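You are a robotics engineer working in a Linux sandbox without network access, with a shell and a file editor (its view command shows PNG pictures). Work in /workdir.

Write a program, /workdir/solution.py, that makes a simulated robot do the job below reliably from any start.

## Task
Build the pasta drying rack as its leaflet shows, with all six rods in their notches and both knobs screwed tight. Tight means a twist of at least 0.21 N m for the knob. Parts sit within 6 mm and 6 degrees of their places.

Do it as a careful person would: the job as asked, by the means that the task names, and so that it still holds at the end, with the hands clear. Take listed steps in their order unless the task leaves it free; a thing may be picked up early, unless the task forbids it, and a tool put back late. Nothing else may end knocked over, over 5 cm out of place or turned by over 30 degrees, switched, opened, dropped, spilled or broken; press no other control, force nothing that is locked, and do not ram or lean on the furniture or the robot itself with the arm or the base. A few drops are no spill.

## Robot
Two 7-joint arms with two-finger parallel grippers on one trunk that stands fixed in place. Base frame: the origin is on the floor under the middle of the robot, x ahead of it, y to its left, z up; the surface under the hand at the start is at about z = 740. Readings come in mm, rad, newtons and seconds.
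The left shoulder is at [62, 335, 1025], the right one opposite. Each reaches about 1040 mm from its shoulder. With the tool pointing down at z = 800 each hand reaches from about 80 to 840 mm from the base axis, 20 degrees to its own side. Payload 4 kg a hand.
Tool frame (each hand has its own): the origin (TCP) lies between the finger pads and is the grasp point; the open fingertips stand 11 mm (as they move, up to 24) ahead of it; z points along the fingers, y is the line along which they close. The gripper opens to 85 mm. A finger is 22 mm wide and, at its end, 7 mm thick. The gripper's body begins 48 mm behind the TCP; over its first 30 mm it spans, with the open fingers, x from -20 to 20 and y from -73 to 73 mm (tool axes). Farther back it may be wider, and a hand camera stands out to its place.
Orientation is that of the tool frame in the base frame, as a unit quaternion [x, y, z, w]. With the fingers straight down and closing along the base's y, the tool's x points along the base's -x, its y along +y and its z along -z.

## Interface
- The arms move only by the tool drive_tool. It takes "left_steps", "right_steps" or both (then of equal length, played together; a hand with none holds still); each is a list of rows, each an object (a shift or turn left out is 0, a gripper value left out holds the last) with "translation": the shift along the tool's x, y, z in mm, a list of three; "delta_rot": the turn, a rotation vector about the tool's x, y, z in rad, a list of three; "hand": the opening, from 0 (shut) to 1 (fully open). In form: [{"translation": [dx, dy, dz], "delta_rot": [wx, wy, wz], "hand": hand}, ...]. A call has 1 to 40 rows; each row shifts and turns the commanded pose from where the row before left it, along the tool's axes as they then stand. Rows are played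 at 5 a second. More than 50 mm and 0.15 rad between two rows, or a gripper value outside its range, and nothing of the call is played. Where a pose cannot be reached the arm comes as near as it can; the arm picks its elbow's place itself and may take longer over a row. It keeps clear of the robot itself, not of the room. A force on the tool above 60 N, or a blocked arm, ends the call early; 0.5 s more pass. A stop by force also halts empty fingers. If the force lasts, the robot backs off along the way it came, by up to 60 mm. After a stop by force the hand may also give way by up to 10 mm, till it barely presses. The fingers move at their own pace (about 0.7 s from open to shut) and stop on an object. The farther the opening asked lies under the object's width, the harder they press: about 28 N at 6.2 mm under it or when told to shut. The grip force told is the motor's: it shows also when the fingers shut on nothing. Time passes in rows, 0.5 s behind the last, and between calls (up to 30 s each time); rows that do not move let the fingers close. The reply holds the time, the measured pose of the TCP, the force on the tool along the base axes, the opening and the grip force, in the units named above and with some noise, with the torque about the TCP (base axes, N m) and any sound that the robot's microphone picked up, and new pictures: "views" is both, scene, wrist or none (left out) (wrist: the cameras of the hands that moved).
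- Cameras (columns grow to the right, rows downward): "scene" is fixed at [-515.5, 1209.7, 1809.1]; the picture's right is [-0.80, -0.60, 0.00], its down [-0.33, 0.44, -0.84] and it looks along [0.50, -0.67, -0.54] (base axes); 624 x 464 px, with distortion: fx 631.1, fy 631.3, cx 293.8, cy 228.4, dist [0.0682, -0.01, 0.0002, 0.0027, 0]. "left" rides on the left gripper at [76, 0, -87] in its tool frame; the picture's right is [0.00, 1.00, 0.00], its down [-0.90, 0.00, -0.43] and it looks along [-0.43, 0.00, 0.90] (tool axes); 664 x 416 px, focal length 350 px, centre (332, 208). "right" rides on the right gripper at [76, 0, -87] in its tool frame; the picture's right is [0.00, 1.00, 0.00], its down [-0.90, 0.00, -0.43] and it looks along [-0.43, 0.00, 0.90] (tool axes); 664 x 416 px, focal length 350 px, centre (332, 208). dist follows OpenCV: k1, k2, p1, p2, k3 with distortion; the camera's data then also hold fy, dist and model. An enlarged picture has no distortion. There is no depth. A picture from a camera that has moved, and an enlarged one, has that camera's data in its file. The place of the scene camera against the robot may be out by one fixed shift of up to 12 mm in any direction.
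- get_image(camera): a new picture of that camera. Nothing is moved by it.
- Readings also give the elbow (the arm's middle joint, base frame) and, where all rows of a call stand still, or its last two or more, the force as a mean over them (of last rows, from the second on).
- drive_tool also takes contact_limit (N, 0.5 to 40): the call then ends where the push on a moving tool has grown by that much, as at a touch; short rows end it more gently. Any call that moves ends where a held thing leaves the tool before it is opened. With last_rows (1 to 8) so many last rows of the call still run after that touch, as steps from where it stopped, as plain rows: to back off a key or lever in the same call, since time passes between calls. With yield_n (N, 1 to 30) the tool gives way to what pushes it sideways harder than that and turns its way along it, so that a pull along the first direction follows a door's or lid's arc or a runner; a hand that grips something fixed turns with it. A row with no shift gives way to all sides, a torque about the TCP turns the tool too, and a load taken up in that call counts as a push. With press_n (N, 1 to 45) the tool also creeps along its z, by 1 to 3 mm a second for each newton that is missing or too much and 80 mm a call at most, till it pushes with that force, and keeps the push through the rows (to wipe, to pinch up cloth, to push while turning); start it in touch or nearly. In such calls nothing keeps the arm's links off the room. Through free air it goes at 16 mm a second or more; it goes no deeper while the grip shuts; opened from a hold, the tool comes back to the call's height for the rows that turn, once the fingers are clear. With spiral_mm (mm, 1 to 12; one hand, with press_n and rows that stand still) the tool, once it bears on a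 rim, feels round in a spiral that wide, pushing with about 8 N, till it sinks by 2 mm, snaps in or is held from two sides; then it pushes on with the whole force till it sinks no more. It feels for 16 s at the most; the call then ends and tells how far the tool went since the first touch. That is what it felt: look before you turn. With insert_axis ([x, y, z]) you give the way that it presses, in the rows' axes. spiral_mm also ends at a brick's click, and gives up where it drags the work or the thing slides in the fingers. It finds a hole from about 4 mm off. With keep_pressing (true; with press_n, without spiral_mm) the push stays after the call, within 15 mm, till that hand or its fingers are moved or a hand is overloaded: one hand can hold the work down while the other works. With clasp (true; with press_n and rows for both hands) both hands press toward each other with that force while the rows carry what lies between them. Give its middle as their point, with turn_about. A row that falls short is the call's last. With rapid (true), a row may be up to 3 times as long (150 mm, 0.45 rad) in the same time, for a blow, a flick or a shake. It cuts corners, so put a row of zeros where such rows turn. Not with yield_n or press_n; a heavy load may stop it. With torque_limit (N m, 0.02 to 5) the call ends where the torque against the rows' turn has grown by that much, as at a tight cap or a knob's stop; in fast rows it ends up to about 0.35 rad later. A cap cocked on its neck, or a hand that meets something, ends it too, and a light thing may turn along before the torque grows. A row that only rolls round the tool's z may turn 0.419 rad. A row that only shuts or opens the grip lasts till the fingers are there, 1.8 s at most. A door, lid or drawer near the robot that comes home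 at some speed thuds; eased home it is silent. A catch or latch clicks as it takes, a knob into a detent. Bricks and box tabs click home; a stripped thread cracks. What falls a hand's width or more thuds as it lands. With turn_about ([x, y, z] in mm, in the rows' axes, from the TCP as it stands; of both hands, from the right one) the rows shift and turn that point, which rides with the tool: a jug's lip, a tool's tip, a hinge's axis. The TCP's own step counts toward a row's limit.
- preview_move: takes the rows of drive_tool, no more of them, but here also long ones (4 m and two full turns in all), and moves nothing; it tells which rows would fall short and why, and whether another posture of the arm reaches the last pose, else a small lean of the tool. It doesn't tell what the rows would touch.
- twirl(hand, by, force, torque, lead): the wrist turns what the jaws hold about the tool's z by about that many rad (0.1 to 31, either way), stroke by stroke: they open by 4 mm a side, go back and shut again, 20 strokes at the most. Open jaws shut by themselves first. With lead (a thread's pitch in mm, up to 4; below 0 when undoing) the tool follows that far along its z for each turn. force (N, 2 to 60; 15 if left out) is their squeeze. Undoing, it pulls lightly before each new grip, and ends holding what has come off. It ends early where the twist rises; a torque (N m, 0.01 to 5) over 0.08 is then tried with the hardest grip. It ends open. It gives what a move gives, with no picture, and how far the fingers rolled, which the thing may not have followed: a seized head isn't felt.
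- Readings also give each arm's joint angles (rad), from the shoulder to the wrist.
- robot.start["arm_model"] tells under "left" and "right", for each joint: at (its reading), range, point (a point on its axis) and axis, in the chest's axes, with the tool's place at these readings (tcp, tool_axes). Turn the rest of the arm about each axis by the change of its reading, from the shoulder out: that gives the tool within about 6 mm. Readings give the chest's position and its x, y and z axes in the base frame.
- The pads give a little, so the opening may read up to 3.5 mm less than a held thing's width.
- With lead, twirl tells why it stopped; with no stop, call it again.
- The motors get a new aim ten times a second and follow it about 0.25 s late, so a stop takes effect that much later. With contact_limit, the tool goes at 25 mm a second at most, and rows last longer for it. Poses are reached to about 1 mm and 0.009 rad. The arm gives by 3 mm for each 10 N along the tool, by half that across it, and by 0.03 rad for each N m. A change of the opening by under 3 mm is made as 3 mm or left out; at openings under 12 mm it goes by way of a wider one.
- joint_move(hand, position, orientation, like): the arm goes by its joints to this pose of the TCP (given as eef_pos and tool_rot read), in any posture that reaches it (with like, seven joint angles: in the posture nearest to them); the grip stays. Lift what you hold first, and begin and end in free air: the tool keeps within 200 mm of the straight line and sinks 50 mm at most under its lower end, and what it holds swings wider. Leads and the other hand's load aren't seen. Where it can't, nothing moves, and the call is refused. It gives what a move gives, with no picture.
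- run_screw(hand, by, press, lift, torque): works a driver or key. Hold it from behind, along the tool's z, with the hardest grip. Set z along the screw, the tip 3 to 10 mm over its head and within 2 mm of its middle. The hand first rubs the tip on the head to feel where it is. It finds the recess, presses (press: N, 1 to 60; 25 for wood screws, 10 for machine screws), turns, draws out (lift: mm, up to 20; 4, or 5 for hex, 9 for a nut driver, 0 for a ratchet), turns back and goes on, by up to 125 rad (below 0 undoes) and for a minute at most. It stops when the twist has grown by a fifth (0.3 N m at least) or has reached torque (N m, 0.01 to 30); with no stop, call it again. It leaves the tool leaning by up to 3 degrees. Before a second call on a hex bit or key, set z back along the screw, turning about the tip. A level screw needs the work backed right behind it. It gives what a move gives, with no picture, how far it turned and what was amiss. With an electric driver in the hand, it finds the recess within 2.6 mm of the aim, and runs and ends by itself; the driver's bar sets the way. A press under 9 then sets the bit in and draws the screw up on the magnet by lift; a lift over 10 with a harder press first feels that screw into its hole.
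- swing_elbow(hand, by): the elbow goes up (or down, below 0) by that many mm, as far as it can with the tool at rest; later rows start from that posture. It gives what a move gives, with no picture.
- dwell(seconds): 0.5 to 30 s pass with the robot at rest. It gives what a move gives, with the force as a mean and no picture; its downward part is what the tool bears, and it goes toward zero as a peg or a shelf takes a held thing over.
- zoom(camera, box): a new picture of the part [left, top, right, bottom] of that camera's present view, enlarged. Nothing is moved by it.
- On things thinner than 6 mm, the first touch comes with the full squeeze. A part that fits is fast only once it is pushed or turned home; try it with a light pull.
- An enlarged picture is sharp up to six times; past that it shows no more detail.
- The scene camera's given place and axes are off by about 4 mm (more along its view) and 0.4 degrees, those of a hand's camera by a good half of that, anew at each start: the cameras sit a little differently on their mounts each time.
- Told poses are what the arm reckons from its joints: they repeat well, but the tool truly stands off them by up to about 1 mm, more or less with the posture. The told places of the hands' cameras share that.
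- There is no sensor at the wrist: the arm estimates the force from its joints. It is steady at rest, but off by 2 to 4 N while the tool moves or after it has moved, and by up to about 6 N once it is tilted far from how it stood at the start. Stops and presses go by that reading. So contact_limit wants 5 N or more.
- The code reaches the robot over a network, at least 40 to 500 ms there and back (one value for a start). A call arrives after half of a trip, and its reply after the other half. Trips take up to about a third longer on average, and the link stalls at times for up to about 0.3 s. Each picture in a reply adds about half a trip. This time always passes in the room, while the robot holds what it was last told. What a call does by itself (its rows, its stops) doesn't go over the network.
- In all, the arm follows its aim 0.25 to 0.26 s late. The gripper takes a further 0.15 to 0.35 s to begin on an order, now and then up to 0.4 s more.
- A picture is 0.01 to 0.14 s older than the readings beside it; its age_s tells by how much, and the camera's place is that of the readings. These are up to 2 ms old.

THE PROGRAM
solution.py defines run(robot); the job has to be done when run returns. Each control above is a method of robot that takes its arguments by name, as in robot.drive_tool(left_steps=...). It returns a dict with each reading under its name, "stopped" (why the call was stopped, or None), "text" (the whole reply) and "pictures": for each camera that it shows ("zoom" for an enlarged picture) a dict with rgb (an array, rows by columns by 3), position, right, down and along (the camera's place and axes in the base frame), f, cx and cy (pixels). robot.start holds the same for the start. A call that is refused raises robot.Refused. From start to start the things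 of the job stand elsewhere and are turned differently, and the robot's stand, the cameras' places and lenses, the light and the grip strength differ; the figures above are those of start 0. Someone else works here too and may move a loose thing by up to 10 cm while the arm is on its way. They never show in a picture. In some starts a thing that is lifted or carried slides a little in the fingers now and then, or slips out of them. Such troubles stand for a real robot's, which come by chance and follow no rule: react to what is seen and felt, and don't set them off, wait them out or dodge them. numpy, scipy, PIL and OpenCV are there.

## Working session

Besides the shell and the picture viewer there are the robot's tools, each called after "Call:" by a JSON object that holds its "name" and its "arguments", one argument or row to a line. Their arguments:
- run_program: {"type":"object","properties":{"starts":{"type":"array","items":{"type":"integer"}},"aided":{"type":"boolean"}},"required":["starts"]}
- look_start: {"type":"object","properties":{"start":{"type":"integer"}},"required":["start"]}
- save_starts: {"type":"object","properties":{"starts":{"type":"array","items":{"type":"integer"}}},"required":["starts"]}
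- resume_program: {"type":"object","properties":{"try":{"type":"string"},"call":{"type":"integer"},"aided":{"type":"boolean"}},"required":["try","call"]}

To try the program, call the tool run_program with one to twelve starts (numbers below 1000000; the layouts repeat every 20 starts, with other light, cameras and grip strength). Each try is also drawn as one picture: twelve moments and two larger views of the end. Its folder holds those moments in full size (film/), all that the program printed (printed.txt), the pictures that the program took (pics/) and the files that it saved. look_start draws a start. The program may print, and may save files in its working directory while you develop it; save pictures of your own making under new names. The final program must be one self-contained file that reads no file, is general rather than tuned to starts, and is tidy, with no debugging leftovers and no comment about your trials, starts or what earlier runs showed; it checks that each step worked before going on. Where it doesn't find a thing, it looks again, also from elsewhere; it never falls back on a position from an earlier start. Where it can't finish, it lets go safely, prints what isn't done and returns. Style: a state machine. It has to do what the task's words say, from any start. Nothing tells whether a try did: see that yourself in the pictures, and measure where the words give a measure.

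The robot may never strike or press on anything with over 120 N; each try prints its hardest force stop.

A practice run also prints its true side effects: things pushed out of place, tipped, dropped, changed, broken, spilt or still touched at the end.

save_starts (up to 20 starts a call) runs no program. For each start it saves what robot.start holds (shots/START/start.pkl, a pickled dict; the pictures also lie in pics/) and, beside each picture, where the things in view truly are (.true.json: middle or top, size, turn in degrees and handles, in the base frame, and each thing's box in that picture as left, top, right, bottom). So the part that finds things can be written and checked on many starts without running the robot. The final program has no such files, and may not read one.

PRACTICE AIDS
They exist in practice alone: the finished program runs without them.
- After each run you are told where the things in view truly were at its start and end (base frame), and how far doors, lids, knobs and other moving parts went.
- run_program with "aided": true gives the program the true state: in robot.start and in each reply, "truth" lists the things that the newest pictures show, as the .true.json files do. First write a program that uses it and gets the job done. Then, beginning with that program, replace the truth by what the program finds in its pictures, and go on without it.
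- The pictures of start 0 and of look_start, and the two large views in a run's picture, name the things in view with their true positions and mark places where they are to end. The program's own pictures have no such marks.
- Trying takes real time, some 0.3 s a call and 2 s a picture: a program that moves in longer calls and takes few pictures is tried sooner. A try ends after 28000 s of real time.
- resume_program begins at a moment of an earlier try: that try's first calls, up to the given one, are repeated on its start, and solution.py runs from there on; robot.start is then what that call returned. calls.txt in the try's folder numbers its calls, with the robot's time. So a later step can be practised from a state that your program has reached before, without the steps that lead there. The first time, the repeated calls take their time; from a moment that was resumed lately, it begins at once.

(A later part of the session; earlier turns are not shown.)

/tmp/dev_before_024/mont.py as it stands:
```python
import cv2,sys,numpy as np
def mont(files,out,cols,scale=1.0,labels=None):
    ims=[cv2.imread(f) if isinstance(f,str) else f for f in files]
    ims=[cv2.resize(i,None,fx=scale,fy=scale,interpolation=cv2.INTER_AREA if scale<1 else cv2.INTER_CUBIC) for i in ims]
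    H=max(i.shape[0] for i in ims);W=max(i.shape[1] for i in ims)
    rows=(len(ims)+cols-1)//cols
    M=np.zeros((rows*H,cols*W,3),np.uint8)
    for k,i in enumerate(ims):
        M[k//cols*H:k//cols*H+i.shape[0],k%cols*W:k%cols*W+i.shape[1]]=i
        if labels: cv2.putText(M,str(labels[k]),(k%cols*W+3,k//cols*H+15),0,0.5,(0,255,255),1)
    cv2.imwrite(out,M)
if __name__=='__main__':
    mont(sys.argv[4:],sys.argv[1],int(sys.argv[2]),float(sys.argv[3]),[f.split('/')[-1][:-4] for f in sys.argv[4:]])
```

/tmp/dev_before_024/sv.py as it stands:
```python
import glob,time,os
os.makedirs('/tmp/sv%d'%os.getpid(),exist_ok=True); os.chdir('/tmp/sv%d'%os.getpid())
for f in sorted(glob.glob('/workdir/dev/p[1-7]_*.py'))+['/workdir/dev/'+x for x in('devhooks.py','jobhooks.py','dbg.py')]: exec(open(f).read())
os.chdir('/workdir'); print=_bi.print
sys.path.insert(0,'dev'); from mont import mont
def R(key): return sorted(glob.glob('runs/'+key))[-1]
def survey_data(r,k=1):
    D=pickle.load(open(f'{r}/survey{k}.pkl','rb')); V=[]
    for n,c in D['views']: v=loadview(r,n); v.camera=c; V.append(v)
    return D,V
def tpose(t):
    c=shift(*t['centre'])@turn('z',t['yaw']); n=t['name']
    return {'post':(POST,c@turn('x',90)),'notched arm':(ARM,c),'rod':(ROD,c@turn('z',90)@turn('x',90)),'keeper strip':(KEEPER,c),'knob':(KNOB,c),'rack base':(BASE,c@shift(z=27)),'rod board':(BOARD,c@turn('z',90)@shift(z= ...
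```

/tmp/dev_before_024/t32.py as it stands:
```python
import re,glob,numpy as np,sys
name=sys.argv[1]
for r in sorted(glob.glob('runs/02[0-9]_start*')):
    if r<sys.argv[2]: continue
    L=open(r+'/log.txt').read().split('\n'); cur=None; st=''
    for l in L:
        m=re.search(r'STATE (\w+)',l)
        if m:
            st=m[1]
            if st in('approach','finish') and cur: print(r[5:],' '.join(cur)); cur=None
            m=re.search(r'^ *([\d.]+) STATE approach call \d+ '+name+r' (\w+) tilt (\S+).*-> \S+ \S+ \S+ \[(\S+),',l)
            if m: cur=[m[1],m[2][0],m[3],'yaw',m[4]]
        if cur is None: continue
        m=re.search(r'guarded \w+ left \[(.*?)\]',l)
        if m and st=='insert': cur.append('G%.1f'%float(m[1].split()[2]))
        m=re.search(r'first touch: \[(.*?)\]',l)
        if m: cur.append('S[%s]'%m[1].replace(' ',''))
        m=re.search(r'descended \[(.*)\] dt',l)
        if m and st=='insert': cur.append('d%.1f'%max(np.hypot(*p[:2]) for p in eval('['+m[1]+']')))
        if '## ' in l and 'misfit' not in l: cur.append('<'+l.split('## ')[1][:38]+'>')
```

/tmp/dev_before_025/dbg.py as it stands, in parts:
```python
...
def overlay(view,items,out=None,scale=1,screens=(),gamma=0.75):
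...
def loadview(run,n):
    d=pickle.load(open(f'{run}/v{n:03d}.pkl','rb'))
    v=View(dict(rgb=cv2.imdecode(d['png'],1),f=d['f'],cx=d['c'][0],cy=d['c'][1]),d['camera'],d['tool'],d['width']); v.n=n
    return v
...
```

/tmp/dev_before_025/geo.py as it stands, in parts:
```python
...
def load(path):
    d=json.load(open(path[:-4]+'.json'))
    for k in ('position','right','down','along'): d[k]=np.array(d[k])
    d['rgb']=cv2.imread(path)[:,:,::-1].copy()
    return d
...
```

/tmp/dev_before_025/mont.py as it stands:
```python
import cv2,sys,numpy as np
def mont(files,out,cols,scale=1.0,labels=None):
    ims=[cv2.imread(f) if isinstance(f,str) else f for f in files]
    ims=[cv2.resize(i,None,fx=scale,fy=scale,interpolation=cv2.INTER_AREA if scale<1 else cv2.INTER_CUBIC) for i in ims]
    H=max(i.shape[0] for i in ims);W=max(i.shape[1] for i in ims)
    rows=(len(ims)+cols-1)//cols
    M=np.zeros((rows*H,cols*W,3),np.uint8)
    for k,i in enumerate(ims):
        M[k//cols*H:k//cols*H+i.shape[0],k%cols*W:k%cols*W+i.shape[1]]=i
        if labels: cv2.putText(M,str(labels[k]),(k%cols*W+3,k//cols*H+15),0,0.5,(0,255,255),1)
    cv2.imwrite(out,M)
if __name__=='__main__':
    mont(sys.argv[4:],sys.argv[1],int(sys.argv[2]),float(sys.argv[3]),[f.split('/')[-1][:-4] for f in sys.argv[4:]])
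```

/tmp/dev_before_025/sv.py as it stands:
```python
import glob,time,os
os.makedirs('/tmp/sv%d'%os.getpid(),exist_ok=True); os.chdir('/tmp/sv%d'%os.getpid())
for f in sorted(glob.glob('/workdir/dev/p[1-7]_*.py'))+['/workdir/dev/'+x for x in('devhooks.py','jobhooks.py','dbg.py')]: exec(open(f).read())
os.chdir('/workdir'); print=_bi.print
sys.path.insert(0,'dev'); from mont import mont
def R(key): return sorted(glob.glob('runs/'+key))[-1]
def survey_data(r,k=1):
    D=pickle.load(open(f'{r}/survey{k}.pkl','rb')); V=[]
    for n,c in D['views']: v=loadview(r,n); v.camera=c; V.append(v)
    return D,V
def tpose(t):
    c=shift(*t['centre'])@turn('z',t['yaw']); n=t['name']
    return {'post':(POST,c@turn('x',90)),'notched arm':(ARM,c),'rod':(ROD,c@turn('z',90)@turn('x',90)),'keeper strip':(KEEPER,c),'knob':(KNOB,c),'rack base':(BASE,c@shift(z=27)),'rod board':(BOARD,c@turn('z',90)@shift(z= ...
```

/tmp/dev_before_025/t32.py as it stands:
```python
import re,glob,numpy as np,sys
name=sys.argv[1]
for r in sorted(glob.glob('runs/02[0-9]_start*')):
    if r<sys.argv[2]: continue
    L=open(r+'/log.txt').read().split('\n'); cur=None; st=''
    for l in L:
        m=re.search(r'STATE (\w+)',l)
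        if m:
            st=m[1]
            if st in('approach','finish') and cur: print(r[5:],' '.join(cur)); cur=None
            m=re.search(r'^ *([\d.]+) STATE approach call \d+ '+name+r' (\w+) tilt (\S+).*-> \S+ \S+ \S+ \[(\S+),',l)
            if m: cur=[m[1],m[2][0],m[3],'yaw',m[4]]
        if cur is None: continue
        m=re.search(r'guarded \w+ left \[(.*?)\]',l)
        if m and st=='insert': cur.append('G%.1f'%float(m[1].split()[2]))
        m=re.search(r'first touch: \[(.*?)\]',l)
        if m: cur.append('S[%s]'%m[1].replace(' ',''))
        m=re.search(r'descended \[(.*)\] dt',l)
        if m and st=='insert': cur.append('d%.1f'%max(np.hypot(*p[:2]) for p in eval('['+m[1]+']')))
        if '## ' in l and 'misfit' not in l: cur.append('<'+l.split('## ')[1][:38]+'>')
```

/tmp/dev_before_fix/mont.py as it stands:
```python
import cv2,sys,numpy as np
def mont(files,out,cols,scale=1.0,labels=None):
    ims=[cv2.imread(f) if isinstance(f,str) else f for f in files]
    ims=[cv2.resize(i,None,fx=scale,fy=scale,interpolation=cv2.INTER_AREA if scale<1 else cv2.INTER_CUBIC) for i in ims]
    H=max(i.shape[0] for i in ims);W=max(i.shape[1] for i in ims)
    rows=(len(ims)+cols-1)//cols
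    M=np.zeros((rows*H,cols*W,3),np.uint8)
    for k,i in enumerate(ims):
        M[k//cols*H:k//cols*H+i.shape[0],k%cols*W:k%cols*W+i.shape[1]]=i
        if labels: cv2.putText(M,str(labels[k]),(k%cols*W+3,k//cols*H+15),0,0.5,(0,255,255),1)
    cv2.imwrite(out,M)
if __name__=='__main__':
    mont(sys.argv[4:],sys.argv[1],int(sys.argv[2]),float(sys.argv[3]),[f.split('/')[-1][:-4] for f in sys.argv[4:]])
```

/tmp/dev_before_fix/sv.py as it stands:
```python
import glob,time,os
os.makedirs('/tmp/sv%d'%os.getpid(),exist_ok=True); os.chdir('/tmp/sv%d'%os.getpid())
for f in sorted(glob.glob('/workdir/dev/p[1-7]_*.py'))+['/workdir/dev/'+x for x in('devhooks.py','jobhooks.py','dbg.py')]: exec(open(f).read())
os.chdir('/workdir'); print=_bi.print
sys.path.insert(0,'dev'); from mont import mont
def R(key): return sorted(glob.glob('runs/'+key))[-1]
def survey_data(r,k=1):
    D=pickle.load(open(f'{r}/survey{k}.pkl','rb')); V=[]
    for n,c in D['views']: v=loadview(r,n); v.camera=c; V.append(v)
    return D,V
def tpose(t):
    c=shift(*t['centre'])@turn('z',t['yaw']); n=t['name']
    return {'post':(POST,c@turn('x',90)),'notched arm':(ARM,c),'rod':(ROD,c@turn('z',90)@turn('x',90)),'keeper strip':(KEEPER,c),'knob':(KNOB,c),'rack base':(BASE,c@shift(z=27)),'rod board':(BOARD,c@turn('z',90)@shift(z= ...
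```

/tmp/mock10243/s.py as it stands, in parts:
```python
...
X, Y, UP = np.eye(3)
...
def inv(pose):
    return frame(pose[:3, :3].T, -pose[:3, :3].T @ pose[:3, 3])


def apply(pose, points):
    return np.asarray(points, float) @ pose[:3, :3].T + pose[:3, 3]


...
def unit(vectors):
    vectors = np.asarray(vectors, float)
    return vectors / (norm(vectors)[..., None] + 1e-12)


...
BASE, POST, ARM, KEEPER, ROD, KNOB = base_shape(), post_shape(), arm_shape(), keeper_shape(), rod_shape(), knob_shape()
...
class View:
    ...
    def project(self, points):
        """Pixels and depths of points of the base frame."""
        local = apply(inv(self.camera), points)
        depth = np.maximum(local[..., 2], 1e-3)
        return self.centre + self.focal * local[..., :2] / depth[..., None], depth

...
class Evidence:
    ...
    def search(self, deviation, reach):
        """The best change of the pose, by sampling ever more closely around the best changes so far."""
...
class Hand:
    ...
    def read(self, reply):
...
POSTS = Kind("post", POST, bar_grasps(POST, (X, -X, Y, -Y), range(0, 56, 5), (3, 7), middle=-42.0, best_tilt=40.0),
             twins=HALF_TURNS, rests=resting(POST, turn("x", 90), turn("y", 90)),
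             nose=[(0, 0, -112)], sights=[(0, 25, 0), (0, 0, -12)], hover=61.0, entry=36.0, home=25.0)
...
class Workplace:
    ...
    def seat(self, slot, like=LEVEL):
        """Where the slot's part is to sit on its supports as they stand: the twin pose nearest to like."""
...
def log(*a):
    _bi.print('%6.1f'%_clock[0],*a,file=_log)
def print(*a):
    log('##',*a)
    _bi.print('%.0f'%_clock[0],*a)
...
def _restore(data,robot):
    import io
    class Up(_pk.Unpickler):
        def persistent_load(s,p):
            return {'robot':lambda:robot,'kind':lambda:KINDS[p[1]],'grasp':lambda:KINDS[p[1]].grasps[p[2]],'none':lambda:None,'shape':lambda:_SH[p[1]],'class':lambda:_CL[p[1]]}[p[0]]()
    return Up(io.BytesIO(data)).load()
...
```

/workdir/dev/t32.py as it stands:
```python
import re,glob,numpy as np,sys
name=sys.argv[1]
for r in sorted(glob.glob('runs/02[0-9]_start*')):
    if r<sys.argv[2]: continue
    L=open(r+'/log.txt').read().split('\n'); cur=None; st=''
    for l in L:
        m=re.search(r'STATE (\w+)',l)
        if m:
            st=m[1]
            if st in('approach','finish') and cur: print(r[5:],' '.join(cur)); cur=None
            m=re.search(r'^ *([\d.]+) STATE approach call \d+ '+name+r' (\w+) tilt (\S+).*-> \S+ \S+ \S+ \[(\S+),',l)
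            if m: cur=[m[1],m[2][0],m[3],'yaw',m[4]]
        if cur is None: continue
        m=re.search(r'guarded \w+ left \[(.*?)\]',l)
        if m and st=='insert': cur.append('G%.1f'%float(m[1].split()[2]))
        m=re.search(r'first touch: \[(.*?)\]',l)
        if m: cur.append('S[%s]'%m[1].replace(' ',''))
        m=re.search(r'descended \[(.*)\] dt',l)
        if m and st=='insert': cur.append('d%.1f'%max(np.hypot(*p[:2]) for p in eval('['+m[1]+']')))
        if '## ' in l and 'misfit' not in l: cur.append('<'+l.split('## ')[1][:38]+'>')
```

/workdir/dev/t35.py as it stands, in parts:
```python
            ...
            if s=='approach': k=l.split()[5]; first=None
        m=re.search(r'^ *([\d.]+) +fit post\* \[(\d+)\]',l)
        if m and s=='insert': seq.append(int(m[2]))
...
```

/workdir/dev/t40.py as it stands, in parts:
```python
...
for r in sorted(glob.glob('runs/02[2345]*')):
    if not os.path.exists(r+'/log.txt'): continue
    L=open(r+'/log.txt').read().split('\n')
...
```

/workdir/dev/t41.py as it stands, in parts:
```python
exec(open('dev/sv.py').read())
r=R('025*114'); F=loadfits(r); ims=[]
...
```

View /tmp/m.png

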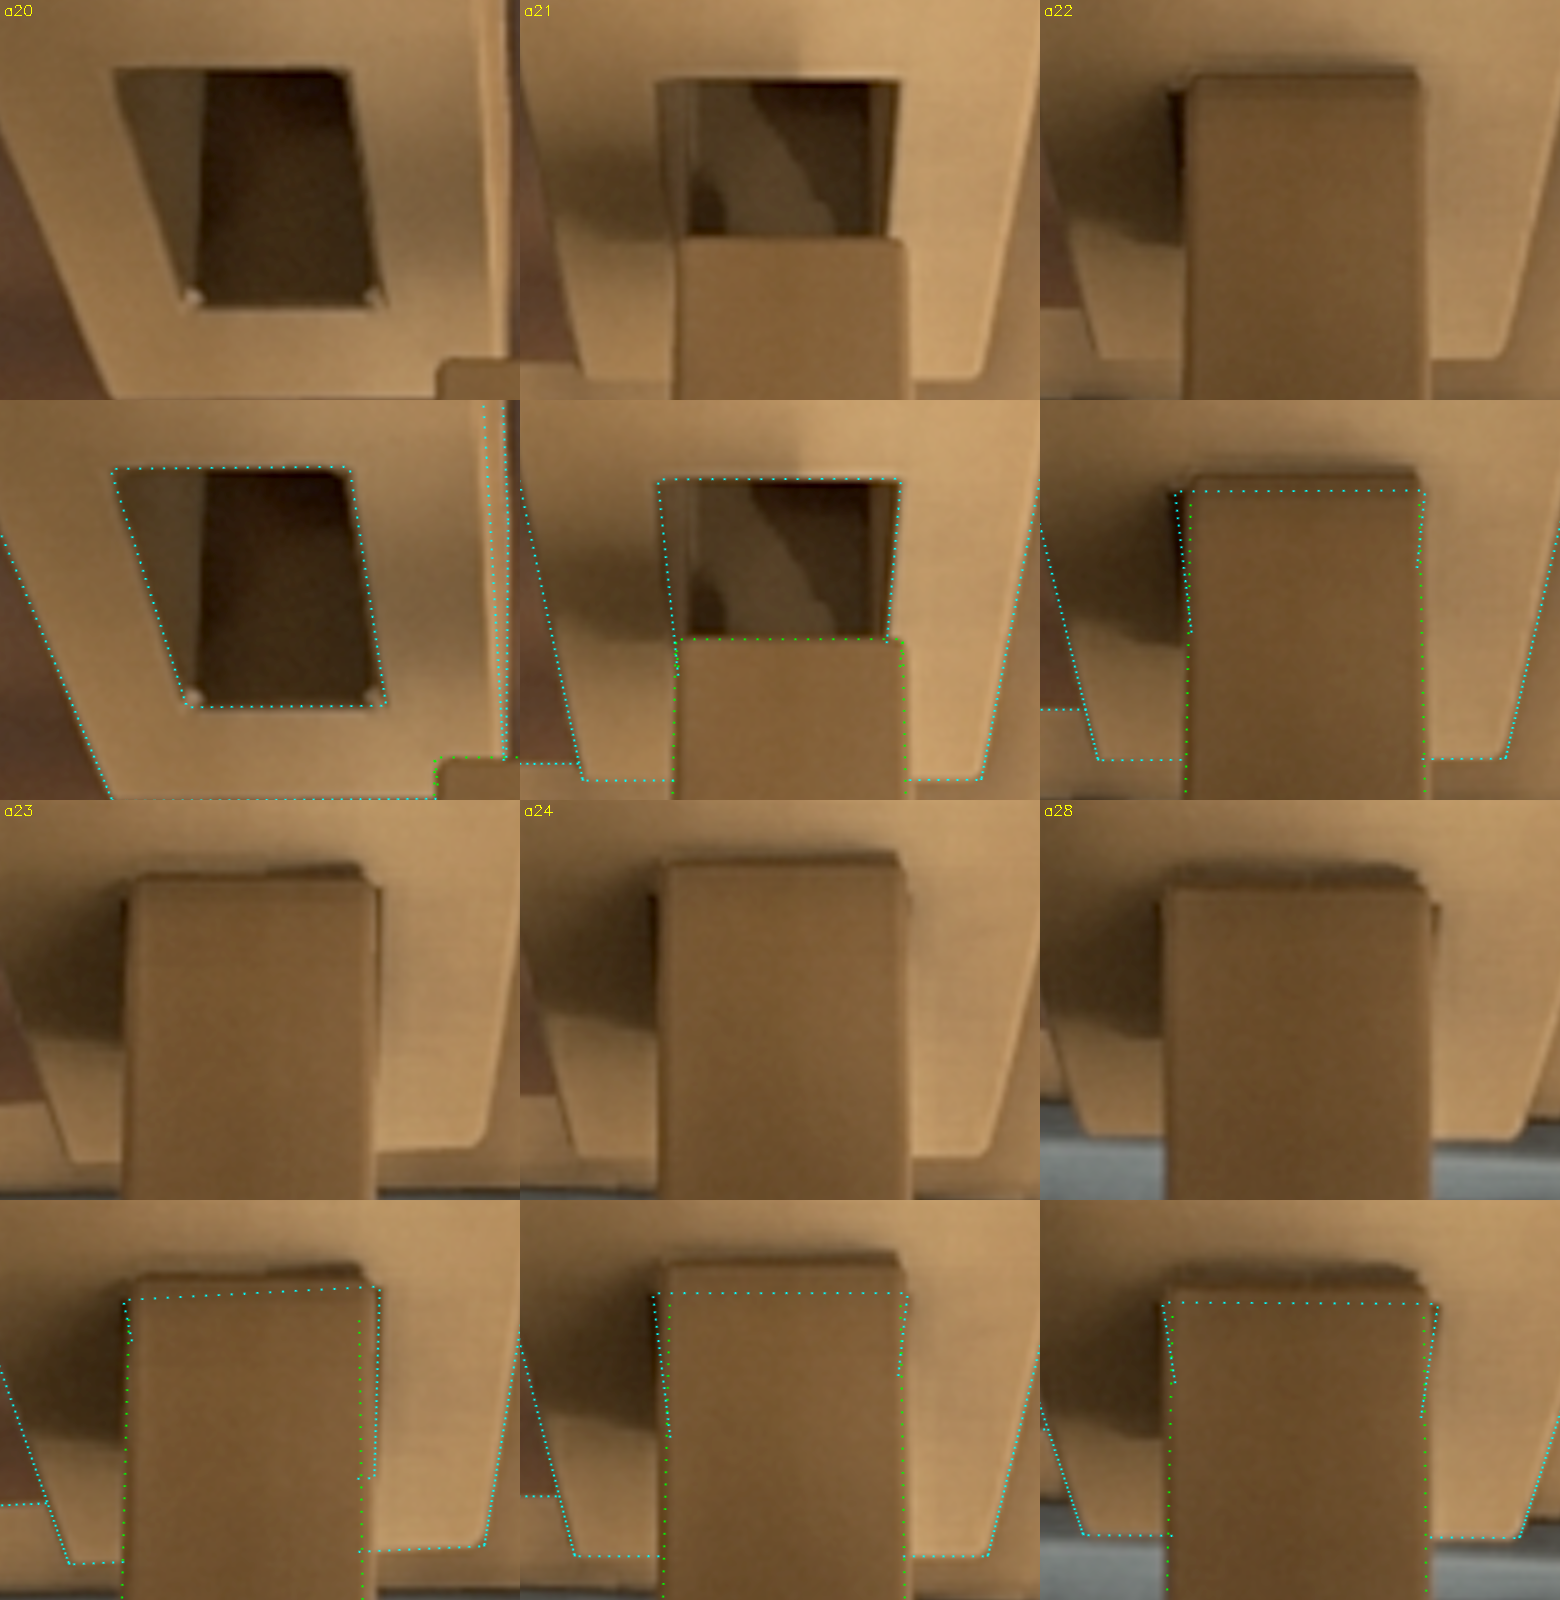

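```bash
cd /workdir && export OMP_NUM_THREADS=1 && cat > dev/t42.py <<'E'
exec(open('dev/sv.py').read())
import re
ims=[]
for r in sorted(glob.glob('runs/02[345]*')):
    if not os.path.exists(r+'/log.txt'): continue
    L=open(r+'/log.txt').read().split('\n')
    for f in sorted(glob.glob(r+'/s0[0-4]*_insert.pkl')):
        try: J=_restore(open(f,'rb').read(),None)
        except Exception: continue
        if J.plan.slot.kind is not POSTS: continue
        W=J.place; h=J.plan.put.hand; c=int(f[-15:-11]); i=[n for n,l in enumerate(L) if 'STATE insert call %d'%c in l][0]
        G=None
        for l in L[i+1:]:
            m=re.search(r'guarded \w+ left \[(.*?)\]',l)
            if m and G is None: G=np.array(m[1].split(),float)
            m=re.search(r'fit post\* \[(\d+)\]',l)
            if m: n=int(m[1]); break
        v=loadview(r,n); seat=W.seat(J.plan.slot,J.plan.put.pose); P=v.tool@h.load.pose
        nose=apply(P,(0,0,-112)); sock=apply(seat,(0,0,-76)); to=unit((v.camera[:3,3]-sock)*(1,1,0)); side=np.cross(UP,to)
        ray=unit(v.camera[:3,3]-nose)
        at=apply(P,(0,0,-112+max(0,794-nose[2])))
        nominal=inv(J.plan.put.grasp.tool); d=apply(h.load.pose,(0,0,-112))-apply(nominal,(0,0,-112)); dw=v.tool[:3,:3]@d
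        print(r[5:].replace('_start','/').ljust(8),'G %4.1f'%G[2],'to cam %+.1f side %+.1f'%((at-sock)@to,(at-sock)@side),'nose z %.1f'%(nose[2]-sock[2]),'sock z %.1f'%sock[2],'ray el %.0f'%np.degrees(np.arcsin(ray[2])),'held-nominal: to %+.1f side %+.1f up %+.1f ray %+.1f'%(dw@to,dw@side,dw[2],dw@ray),'f %.0f'%h.focal,'w %.1f'%h.width)
        if G[2]>30:
            S=4; im=overlay(v,[(BASE,W.base)],scale=S); x,y=(v.project((sock+10*to)[None])[0][0]*S).astype(int); x0=max(x-160,0); y0=max(y-90,0)
            nm='/tmp/b%s_%d.png'%(r[5:].replace('_start','_'),n); cv2.imwrite(nm,im[y0:y0+240,x0:x0+320]); ims.append(nm)
os.system('python3 dev/mont.py /tmp/m.png 5 1 '+' '.join(ims))
E
python3 dev/t42.py
```

```text
023/68   G  2.1 to cam -0.4 side -0.0 nose z -35.9 sock z 793.6 ray el 33 held-nominal: to -0.7 side +0.3 up -0.4 ray -0.8 f 350 w 18.1
023/68   G 35.1 to cam -0.3 side +0.6 nose z -2.8 sock z 793.2 ray el 34 held-nominal: to -0.3 side +0.1 up +0.2 ray -0.1 f 350 w 18.1
023/69   G  1.9 to cam -0.7 side +0.4 nose z -36.2 sock z 793.2 ray el 33 held-nominal: to -0.1 side +0.6 up -0.4 ray -0.3 f 350 w 17.9
023/69   G 34.9 to cam -1.0 side -0.0 nose z -2.8 sock z 793.9 ray el 33 held-nominal: to -0.5 side +0.1 up -0.1 ray -0.4 f 350 w 17.9
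023/70   G  1.8 to cam -0.1 side -0.1 nose z -36.2 sock z 792.8 ray el 33 held-nominal: to +0.1 side +0.0 up -0.6 ray -0.2 f 350 w 17.9
023/70   G 35.3 to cam -1.0 side -0.0 nose z -2.6 sock z 793.1 ray el 37 held-nominal: to +0.8 side +0.2 up -0.5 ray +0.4 f 350 w 17.9
023/71   G  4.7 to cam -0.7 side -0.1 nose z -33.3 sock z 793.9 ray el 32 held-nominal: to -0.5 side -0.5 up +0.1 ray -0.3 f 350 w 17.9
023/71   G  2.3 to cam -0.3 side -0.5 nose z -35.7 sock z 794.3 ray el 32 held-nominal: to -0.5 side -0.3 up +1.3 ray +0.3 f 350 w 17.9
023/72   G  2.5 to cam -0.6 side -0.2 nose z -35.4 sock z 793.9 ray el 33 held-nominal: to +0.3 side +0.2 up -0.6 ray -0.1 f 350 w 17.9
023/72   G  1.6 to cam -0.4 side +0.3 nose z -36.4 sock z 793.4 ray el 33 held-nominal: to -0.1 side -0.1 up -1.1 ray -0.7 f 350 w 17.9
023/73   G  3.0 to cam +0.5 side -0.1 nose z -35.0 sock z 793.6 ray el 34 held-nominal: to -0.2 side -0.4 up -3.4 ray -2.0 f 350 w 18.0
023/73   G  2.7 to cam +0.0 side -0.0 nose z -35.2 sock z 793.9 ray el 40 held-nominal: to -0.1 side -0.2 up -1.9 ray -1.3 f 350 w 18.0
023/74   G  1.4 to cam -0.1 side +0.2 nose z -36.6 sock z 793.8 ray el 33 held-nominal: to -0.2 side +1.0 up -0.4 ray -0.4 f 350 w 18.0
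023/74   G 36.5 to cam +0.5 side -0.3 nose z -1.6 sock z 794.0 ray el 32 held-nominal: to +0.2 side -0.0 up +0.0 ray +0.2 f 350 w 18.0
023/75   G  1.7 to cam -0.8 side -0.3 nose z -36.2 sock z 793.7 ray el 33 held-nominal: to +0.7 side +0.2 up +0.3 ray +0.8 f 350 w 17.8
023/75   G 36.3 to cam -0.2 side +0.1 nose z -1.4 sock z 793.4 ray el 33 held-nominal: to -0.1 side +0.1 up -0.2 ray -0.1 f 350 w 17.8
023/77   G  2.6 to cam +0.1 side -0.2 nose z -35.3 sock z 793.6 ray el 33 held-nominal: to -0.9 side -0.0 up +0.0 ray -0.8 f 350 w 17.9
023/77   G  2.4 to cam -0.4 side +0.1 nose z -35.6 sock z 794.3 ray el 37 held-nominal: to +1.1 side +0.2 up +0.7 ray +1.3 f 350 w 17.9
023/78   G  1.2 to cam -0.3 side -0.0 nose z -36.8 sock z 793.8 ray el 25 held-nominal: to +0.1 side +0.4 up +0.2 ray +0.2 f 350 w 18.0
023/78   G  1.9 to cam -0.8 side +0.0 nose z -36.0 sock z 793.3 ray el 25 held-nominal: to +1.1 side +0.8 up -2.9 ray -0.2 f 350 w 18.0
023/80   G  2.2 to cam -0.7 side +0.4 nose z -35.7 sock z 793.7 ray el 32 held-nominal: to +0.4 side +0.4 up -0.3 ray +0.2 f 350 w 17.9
023/80   G 35.6 to cam -0.5 side -0.1 nose z -2.2 sock z 793.8 ray el 36 held-nominal: to -0.2 side -0.1 up +0.2 ray -0.1 f 350 w 17.9
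023/86   G  2.4 to cam -0.4 side +0.2 nose z -35.6 sock z 794.1 ray el 32 held-nominal: to -0.3 side +0.3 up +0.6 ray +0.0 f 350 w 18.0
023/86   G 35.1 to cam -0.4 side -0.3 nose z -2.7 sock z 794.3 ray el 33 held-nominal: to -0.6 side -0.0 up -0.7 ray -0.9 f 350 w 18.0
024/101  G  2.4 to cam +0.5 side +0.1 nose z -35.6 sock z 793.5 ray el 33 held-nominal: to -0.0 side +0.3 up -4.2 ray -2.3 f 350 w 18.0
024/101  G  2.4 to cam -0.6 side +0.2 nose z -35.5 sock z 794.1 ray el 32 held-nominal: to +1.9 side +0.1 up +1.1 ray +2.2 f 350 w 18.0
024/102  G  2.4 to cam -0.8 side -0.0 nose z -35.6 sock z 793.8 ray el 36 held-nominal: to -0.1 side +0.2 up -0.0 ray -0.1 f 350 w 17.9
024/102  G  2.9 to cam +0.0 side +0.0 nose z -34.9 sock z 793.7 ray el 35 held-nominal: to -0.6 side +0.3 up +0.7 ray -0.1 f 350 w 17.9
024/103  G  2.2 to cam -0.3 side -0.4 nose z -35.8 sock z 793.6 ray el 32 held-nominal: to +0.0 side +0.4 up -0.5 ray -0.3 f 350 w 18.1
024/103  G  1.9 to cam -0.8 side -0.1 nose z -36.1 sock z 793.9 ray el 35 held-nominal: to +0.6 side +0.5 up +0.4 ray +0.7 f 350 w 18.1
024/104  G 35.3 to cam -0.2 side +0.1 nose z -2.5 sock z 793.4 ray el 32 held-nominal: to +0.1 side -0.2 up -0.4 ray -0.1 f 350 w 18.0
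024/104  G  2.3 to cam +0.3 side +0.1 nose z -35.7 sock z 794.0 ray el 32 held-nominal: to +0.8 side +0.3 up +0.3 ray +0.8 f 350 w 18.0
024/105  G  1.9 to cam -0.1 side +0.1 nose z -36.1 sock z 793.9 ray el 32 held-nominal: to +1.1 side +0.5 up -0.9 ray +0.5 f 350 w 18.2
024/105  G  1.9 to cam -1.1 side +0.2 nose z -36.1 sock z 794.2 ray el 32 held-nominal: to -1.3 side +0.4 up -1.0 ray -1.6 f 350 w 18.2
024/107  G  2.3 to cam +0.1 side -0.2 nose z -35.8 sock z 793.7 ray el 32 held-nominal: to +0.6 side +0.1 up +0.3 ray +0.6 f 350 w 17.9
024/107  G  2.6 to cam -0.3 side +0.4 nose z -35.4 sock z 794.2 ray el 36 held-nominal: to +0.9 side +0.5 up +0.7 ray +1.2 f 350 w 17.9
024/88   G  2.3 to cam -0.7 side +0.4 nose z -35.7 sock z 793.9 ray el 33 held-nominal: to +0.1 side -0.0 up -0.8 ray -0.3 f 350 w 18.1
024/88   G  2.7 to cam -0.0 side -0.4 nose z -35.3 sock z 793.5 ray el 33 held-nominal: to -0.8 side -0.2 up -0.4 ray -0.9 f 350 w 18.1
024/90   G  2.9 to cam +0.1 side -0.3 nose z -35.1 sock z 793.5 ray el 33 held-nominal: to -0.1 side -0.2 up -0.4 ray -0.3 f 350 w 17.9
024/90   G 35.2 to cam -0.4 side -0.2 nose z -2.7 sock z 794.3 ray el 36 held-nominal: to +0.1 side -0.1 up +0.5 ray +0.3 f 350 w 17.9
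024/92   G  2.5 to cam -0.3 side -0.2 nose z -35.5 sock z 793.7 ray el 33 held-nominal: to -0.7 side +0.0 up -0.2 ray -0.7 f 350 w 18.0
024/92   G  2.3 to cam -0.3 side +0.2 nose z -35.7 sock z 794.1 ray el 36 held-nominal: to +0.7 side -0.1 up -0.0 ray +0.5 f 350 w 18.0
024/93   G 34.7 to cam -0.5 side +0.2 nose z -3.2 sock z 793.4 ray el 32 held-nominal: to +1.7 side +0.0 up -0.7 ray +1.1 f 350 w 17.9
024/93   G 36.5 to cam +1.0 side +0.2 nose z -1.5 sock z 793.9 ray el 43 held-nominal: to +0.1 side +0.0 up -0.1 ray +0.0 f 350 w 17.9
024/93   G 36.5 to cam +0.6 side +0.0 nose z -1.7 sock z 794.4 ray el 34 held-nominal: to -0.1 side +0.0 up -0.3 ray -0.3 f 350 w 17.9
024/96   G  2.0 to cam -0.9 side +0.5 nose z -35.9 sock z 793.6 ray el 33 held-nominal: to +1.0 side +0.6 up -0.1 ray +0.7 f 350 w 18.0
024/96   G  2.2 to cam -0.5 side -0.3 nose z -35.8 sock z 793.6 ray el 33 held-nominal: to -0.2 side -0.1 up -0.2 ray -0.3 f 350 w 18.0
024/99   G  1.6 to cam -1.1 side -0.6 nose z -36.4 sock z 793.1 ray el 33 held-nominal: to +0.3 side +0.2 up -1.0 ray -0.3 f 350 w 18.0
024/99   G 35.5 to cam -0.2 side +0.2 nose z -2.4 sock z 793.9 ray el 33 held-nominal: to +0.2 side +0.7 up -0.1 ray +0.1 f 350 w 18.0
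025/109  G  2.7 to cam -0.2 side +0.3 nose z -35.3 sock z 794.1 ray el 33 held-nominal: to -0.8 side +0.6 up -0.5 ray -0.9 f 350 w 17.9
025/109  G  2.2 to cam -0.6 side +0.0 nose z -35.7 sock z 794.3 ray el 33 held-nominal: to +0.2 side +0.1 up -3.8 ray -1.9 f 350 w 17.9
025/111  G  2.1 to cam -0.6 side -0.2 nose z -35.9 sock z 793.4 ray el 33 held-nominal: to -0.9 side -0.1 up -0.7 ray -1.1 f 350 w 17.9
025/111  G  2.0 to cam -1.1 side -0.4 nose z -36.0 sock z 793.5 ray el 33 held-nominal: to +0.4 side -0.0 up -0.7 ray -0.1 f 350 w 17.9
025/113  G  1.8 to cam -0.7 side +0.2 nose z -36.1 sock z 794.4 ray el 32 held-nominal: to +1.3 side +0.1 up -0.8 ray +0.7 f 350 w 17.9
025/113  G  3.4 to cam +0.4 side +0.1 nose z -34.6 sock z 794.4 ray el 40 held-nominal: to +0.4 side -0.0 up +1.2 ray +1.1 f 350 w 17.9
025/114  G 35.8 to cam -0.2 side -0.4 nose z -2.1 sock z 794.0 ray el 33 held-nominal: to -0.7 side +0.5 up -0.5 ray -0.8 f 350 w 17.9
025/114  G  1.3 to cam -1.2 side +0.0 nose z -36.6 sock z 794.1 ray el 32 held-nominal: to +0.7 side +0.3 up -0.4 ray +0.4 f 350 w 17.9
025/114  G 36.3 to cam -0.4 side -0.5 nose z -1.7 sock z 793.9 ray el 31 held-nominal: to +0.0 side -0.0 up +5.5 ray +2.8 f 350 w 17.9
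025/115  G  2.0 to cam -0.2 side -0.2 nose z -35.9 sock z 793.2 ray el 33 held-nominal: to -1.1 side +0.0 up -0.7 ray -1.3 f 350 w 17.9
025/115  G  1.8 to cam -0.9 side -0.1 nose z -36.2 sock z 793.3 ray el 33 held-nominal: to -0.3 side -0.2 up -0.4 ray -0.5 f 350 w 17.9
025/116  G  1.2 to cam -1.5 side +0.8 nose z -36.8 sock z 793.9 ray el 32 held-nominal: to +0.0 side +0.4 up +0.2 ray +0.2 f 350 w 18.0
025/116  G 35.7 to cam -0.0 side +0.1 nose z -1.9 sock z 792.8 ray el 33 held-nominal: to -0.7 side +0.0 up -0.6 ray -0.9 f 350 w 18.0
025/117  G 36.6 to cam +0.9 side +0.0 nose z -1.3 sock z 793.6 ray el 33 held-nominal: to +0.1 side +0.1 up +0.3 ray +0.2 f 350 w 18.1
025/117  G  2.3 to cam -0.2 side -0.3 nose z -35.6 sock z 793.9 ray el 36 held-nominal: to +1.5 side -0.1 up -0.2 ray +1.1 f 350 w 18.1
025/118  G  2.1 to cam -0.6 side -0.1 nose z -35.9 sock z 794.0 ray el 24 held-nominal: to -0.4 side +0.0 up +0.4 ray -0.2 f 350 w 18.0
025/118  G  1.9 to cam -1.1 side +0.1 nose z -36.0 sock z 793.9 ray el 25 held-nominal: to +0.8 side +0.3 up -0.9 ray +0.3 f 350 w 18.0
025/120  G  2.0 to cam -0.2 side +0.2 nose z -36.0 sock z 793.8 ray el 32 held-nominal: to -0.1 side +0.4 up +0.5 ray +0.2 f 350 w 18.2
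025/120  G  3.3 to cam +0.4 side -0.4 nose z -34.7 sock z 793.2 ray el 36 held-nominal: to -1.0 side +0.5 up -0.1 ray -0.9 f 350 w 18.2
025/123  G 36.0 to cam +0.7 side +0.4 nose z -1.5 sock z 793.4 ray el 32 held-nominal: to +0.0 side -0.0 up +0.0 ray +0.1 f 350 w 18.0
025/123  G  2.1 to cam -0.6 side +0.2 nose z -35.9 sock z 794.1 ray el 36 held-nominal: to +1.2 side +0.2 up +1.0 ray +1.6 f 350 w 18.0
025/124  G 15.5 to cam +0.5 side -0.3 nose z -22.0 sock z 794.9 ray el 34 held-nominal: to +0.3 side +0.1 up -2.6 ray -1.2 f 350 w 18.0
025/124  G  2.3 to cam -0.7 side +0.3 nose z -35.7 sock z 794.5 ray el 33 held-nominal: to +0.2 side +0.4 up -0.3 ray +0.1 f 350 w 18.0
025/126  G  2.1 to cam -0.2 side +0.1 nose z -35.9 sock z 794.0 ray el 33 held-nominal: to +0.6 side +0.4 up -0.1 ray +0.5 f 350 w 17.9
025/126  G  2.3 to cam -0.4 side -0.5 nose z -35.7 sock z 794.2 ray el 33 held-nominal: to -0.3 side +0.1 up -0.1 ray -0.3 f 350 w 17.9
```

View /tmp/m.png

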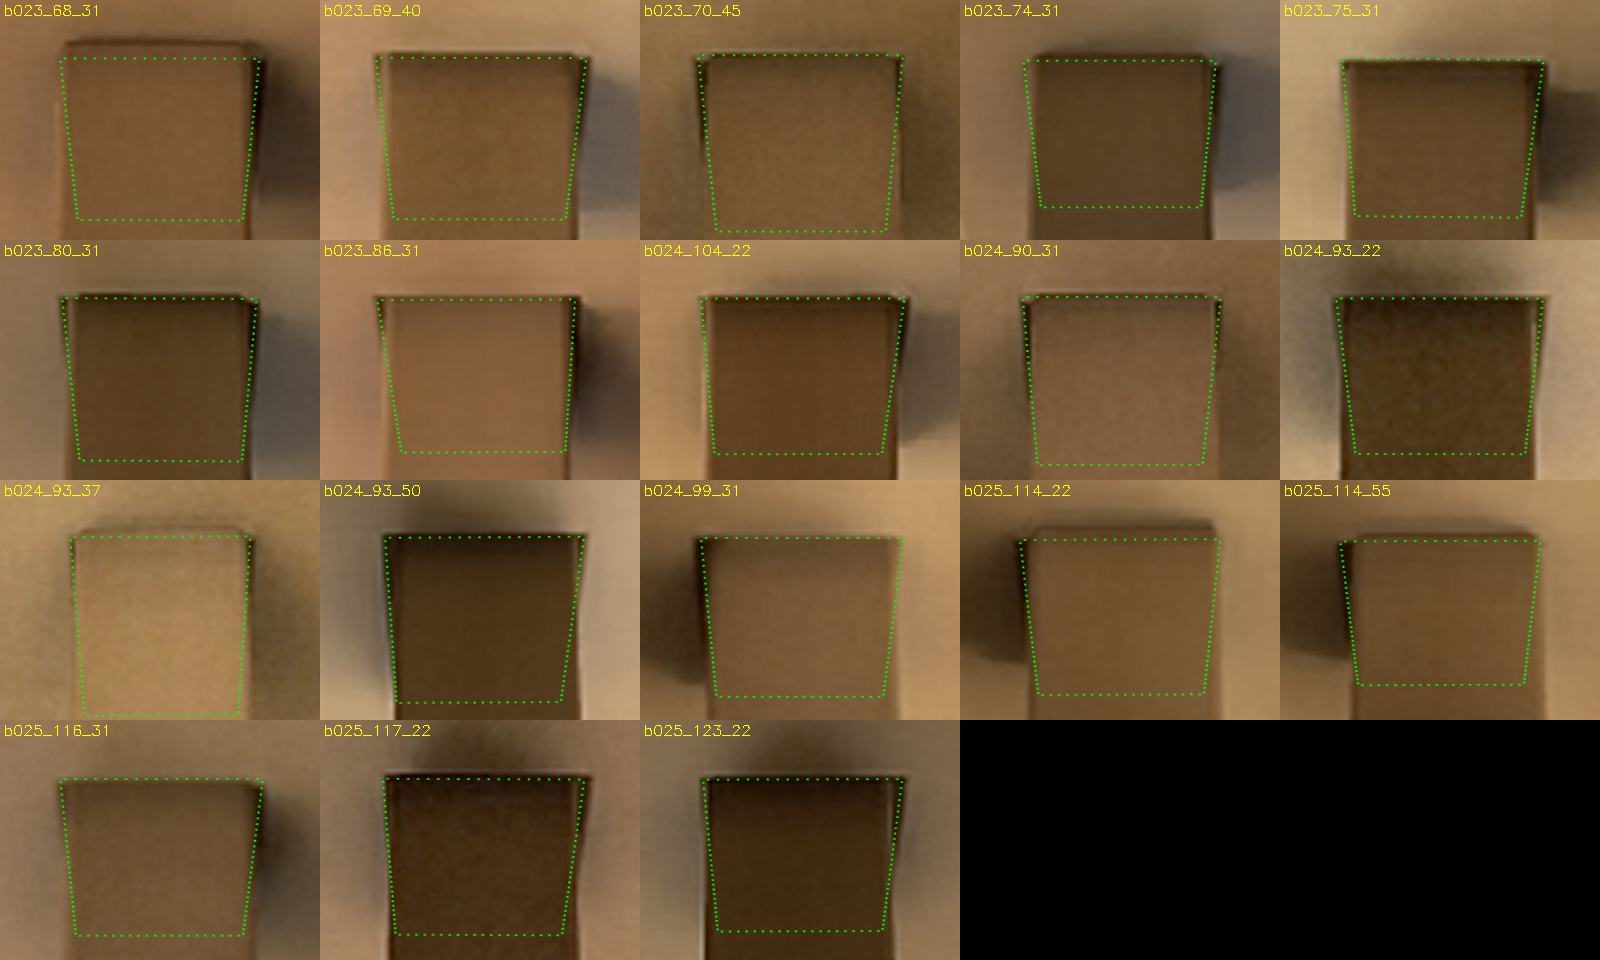

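```bash
cd /workdir && for k in "notched arm" "keeper strip" knob rod; do echo "== $k"; python3 dev/t32.py "$k" runs/024 | sed 's/ yaw [-0-9.]*//; s/_start/\//' > /tmp/ins.txt; wc -l < /tmp/ins.txt; echo "multi:"; grep -E "G.*G|<" /tmp/ins.txt | cut -c1-170; echo "single G:"; grep -v -E "G.*G|<" /tmp/ins.txt | grep -o "G[-0-9.]*" | tr -d G | sort -n | tr '\n' ' '; echo; done
```

```text
== notched arm
51
multi:
024/93 690.5 l 0/0 <APPROACH: the notched arm is not where>
025/114 730.9 l 0/0 <PICK: the fingers met something on the>
025/123 361.4 l 0/0 <PICK: the fingers missed the notched a>
single G:
1.3 1.4 1.5 1.5 1.5 1.5 1.6 1.6 1.6 1.7 1.8 1.8 1.8 1.9 1.9 1.9 1.9 1.9 2.0 2.0 2.0 2.0 2.1 2.1 2.1 2.1 2.1 2.2 2.2 2.2 2.2 2.2 2.2 2.2 2.4 2.4 2.4 2.5 2.5 2.6 2.6 2.7 2.7 2.7 2.8 2.9 2.9 3.7 
== keeper strip
69
multi:
024/103 787.3 r 1/0 <PICK: the keeper strip slipped out of >
025/109 979.3 r 10/10 <PICK: the keeper strip slipped out of >
025/116 1107.7 l 1/0 d0.4 G8.9 d0.2 G2.1
025/120 1071.5 r 9/10 d0.2 G7.7 d0.4 G7.3 d0.1 G7.5 d1.1 G7.2 d0.5 G7.2 d0.9 G0.6
single G:
0.9 1.0 1.2 1.3 1.3 1.3 1.4 1.4 1.6 1.6 1.7 2.1 2.2 2.2 2.2 2.3 2.4 2.4 2.4 2.5 2.6 2.7 2.7 3.0 3.0 3.0 3.1 3.1 3.1 3.2 3.2 3.3 3.3 3.4 3.5 3.5 3.6 3.7 4.2 4.3 4.4 4.6 
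== knob
84
multi:
024/107 1302.2 l 0/0 d0.3 G4.0 <CHOOSE: no knob is in sight that can b>
024/96 1295.3 l 0/0 d0.3 G5.5 <CHECK: a keeper strip of the rack is n>
025/109 1655.6 l 59/30 <LAY_DOWN: the knob slipped out of the >
025/109 1895.8 l 0/0 d0.1 G3.6 <SCREW: the left hand was stopped in tu>
025/113 1289.5 r 15/15 <PICK: the fingers missed the knob> <CHOOSE: no knob is in sight that can b>
025/114 1934.6 l 0/0 <ALIGN: the knob slipped out of the lef>
025/116 1526.9 l 0/0 <PICK: the fingers missed the knob> <CHOOSE: no knob is in sight that can b>
single G:
1.8 2.2 2.2 3.0 3.0 3.5 3.5 3.6 3.6 3.7 3.7 3.8 3.9 4.0 4.0 4.1 4.1 4.1 4.2 4.3 4.3 4.3 4.4 4.5 4.7 4.9 4.9 4.9 4.9 5.0 5.0 5.1 5.1 5.5 5.5 5.5 5.6 5.6 6.1 
== rod
150
multi:
025/124 745.5 l 0/0 <ALIGN: the rod slipped out of the left>
025/124 844.0 r 30/30 <ALIGN: no clear way for the right arm>
025/124 981.0 r 29/30 <ALIGN: no clear way for the right arm>
025/124 1118.9 r 30/30 <ALIGN: no clear way for the right arm>
025/124 1257.3 r 28/30 <ALIGN: no clear way for the right arm>
025/124 1391.8 r 31/30 <ALIGN: no clear way for the right arm>
025/124 1534.9 r 30/30 <ALIGN: no clear way for the right arm>
single G:
-1.0 -0.8 -0.6 -0.5 -0.5 -0.5 -0.3 -0.2 -0.2 -0.1 -0.1 -0.0 0.0 0.1 0.1 0.1 0.1 0.1 0.1 0.2 0.2 0.2 0.2 0.2 0.3 0.3 0.3 0.3 0.3 0.3 0.3 0.4 0.4 0.4 0.4 0.5 0.5 0.5 0.5 0.5 0.5 0.5 0.5 0.5 0.6 0.6 0.6 0.6 0.6 0.6 0.6 0.6 0.6 0.7 0.7 0.7 0.7 0.7 0.7 0.7 0.7 0.7 0.8 0.8 0.8 0.8 0.8 0.8 0.8 0.8 0.8 0.8 0.9 0.9 0.9 0.9 0.9 0.9 0.9 0.9 0.9 0.9 0.9 0.9 0.9 0.9 0.9 1.0 1.0 1.0 1.0 1.0 1.0 1.1 1.1 1.1 1.1 1.1 1.1 1.1 1.1 1.2 1.2 1.2 1.2 1.2 1.3 1.3 1.3 1.3 1.3 1.3 1.3 1.3 1.4 1.4 1.5 1.5 1.6 1.6 1.6 1.6 1.6 1.6 1.6 1.6 1.7 1.7 1.9 2.0 2.0 2.0 2.1 2.1 2.4 2.5 2.5 2.5 2.9 2.9 3.2 4.4 4.6 
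```

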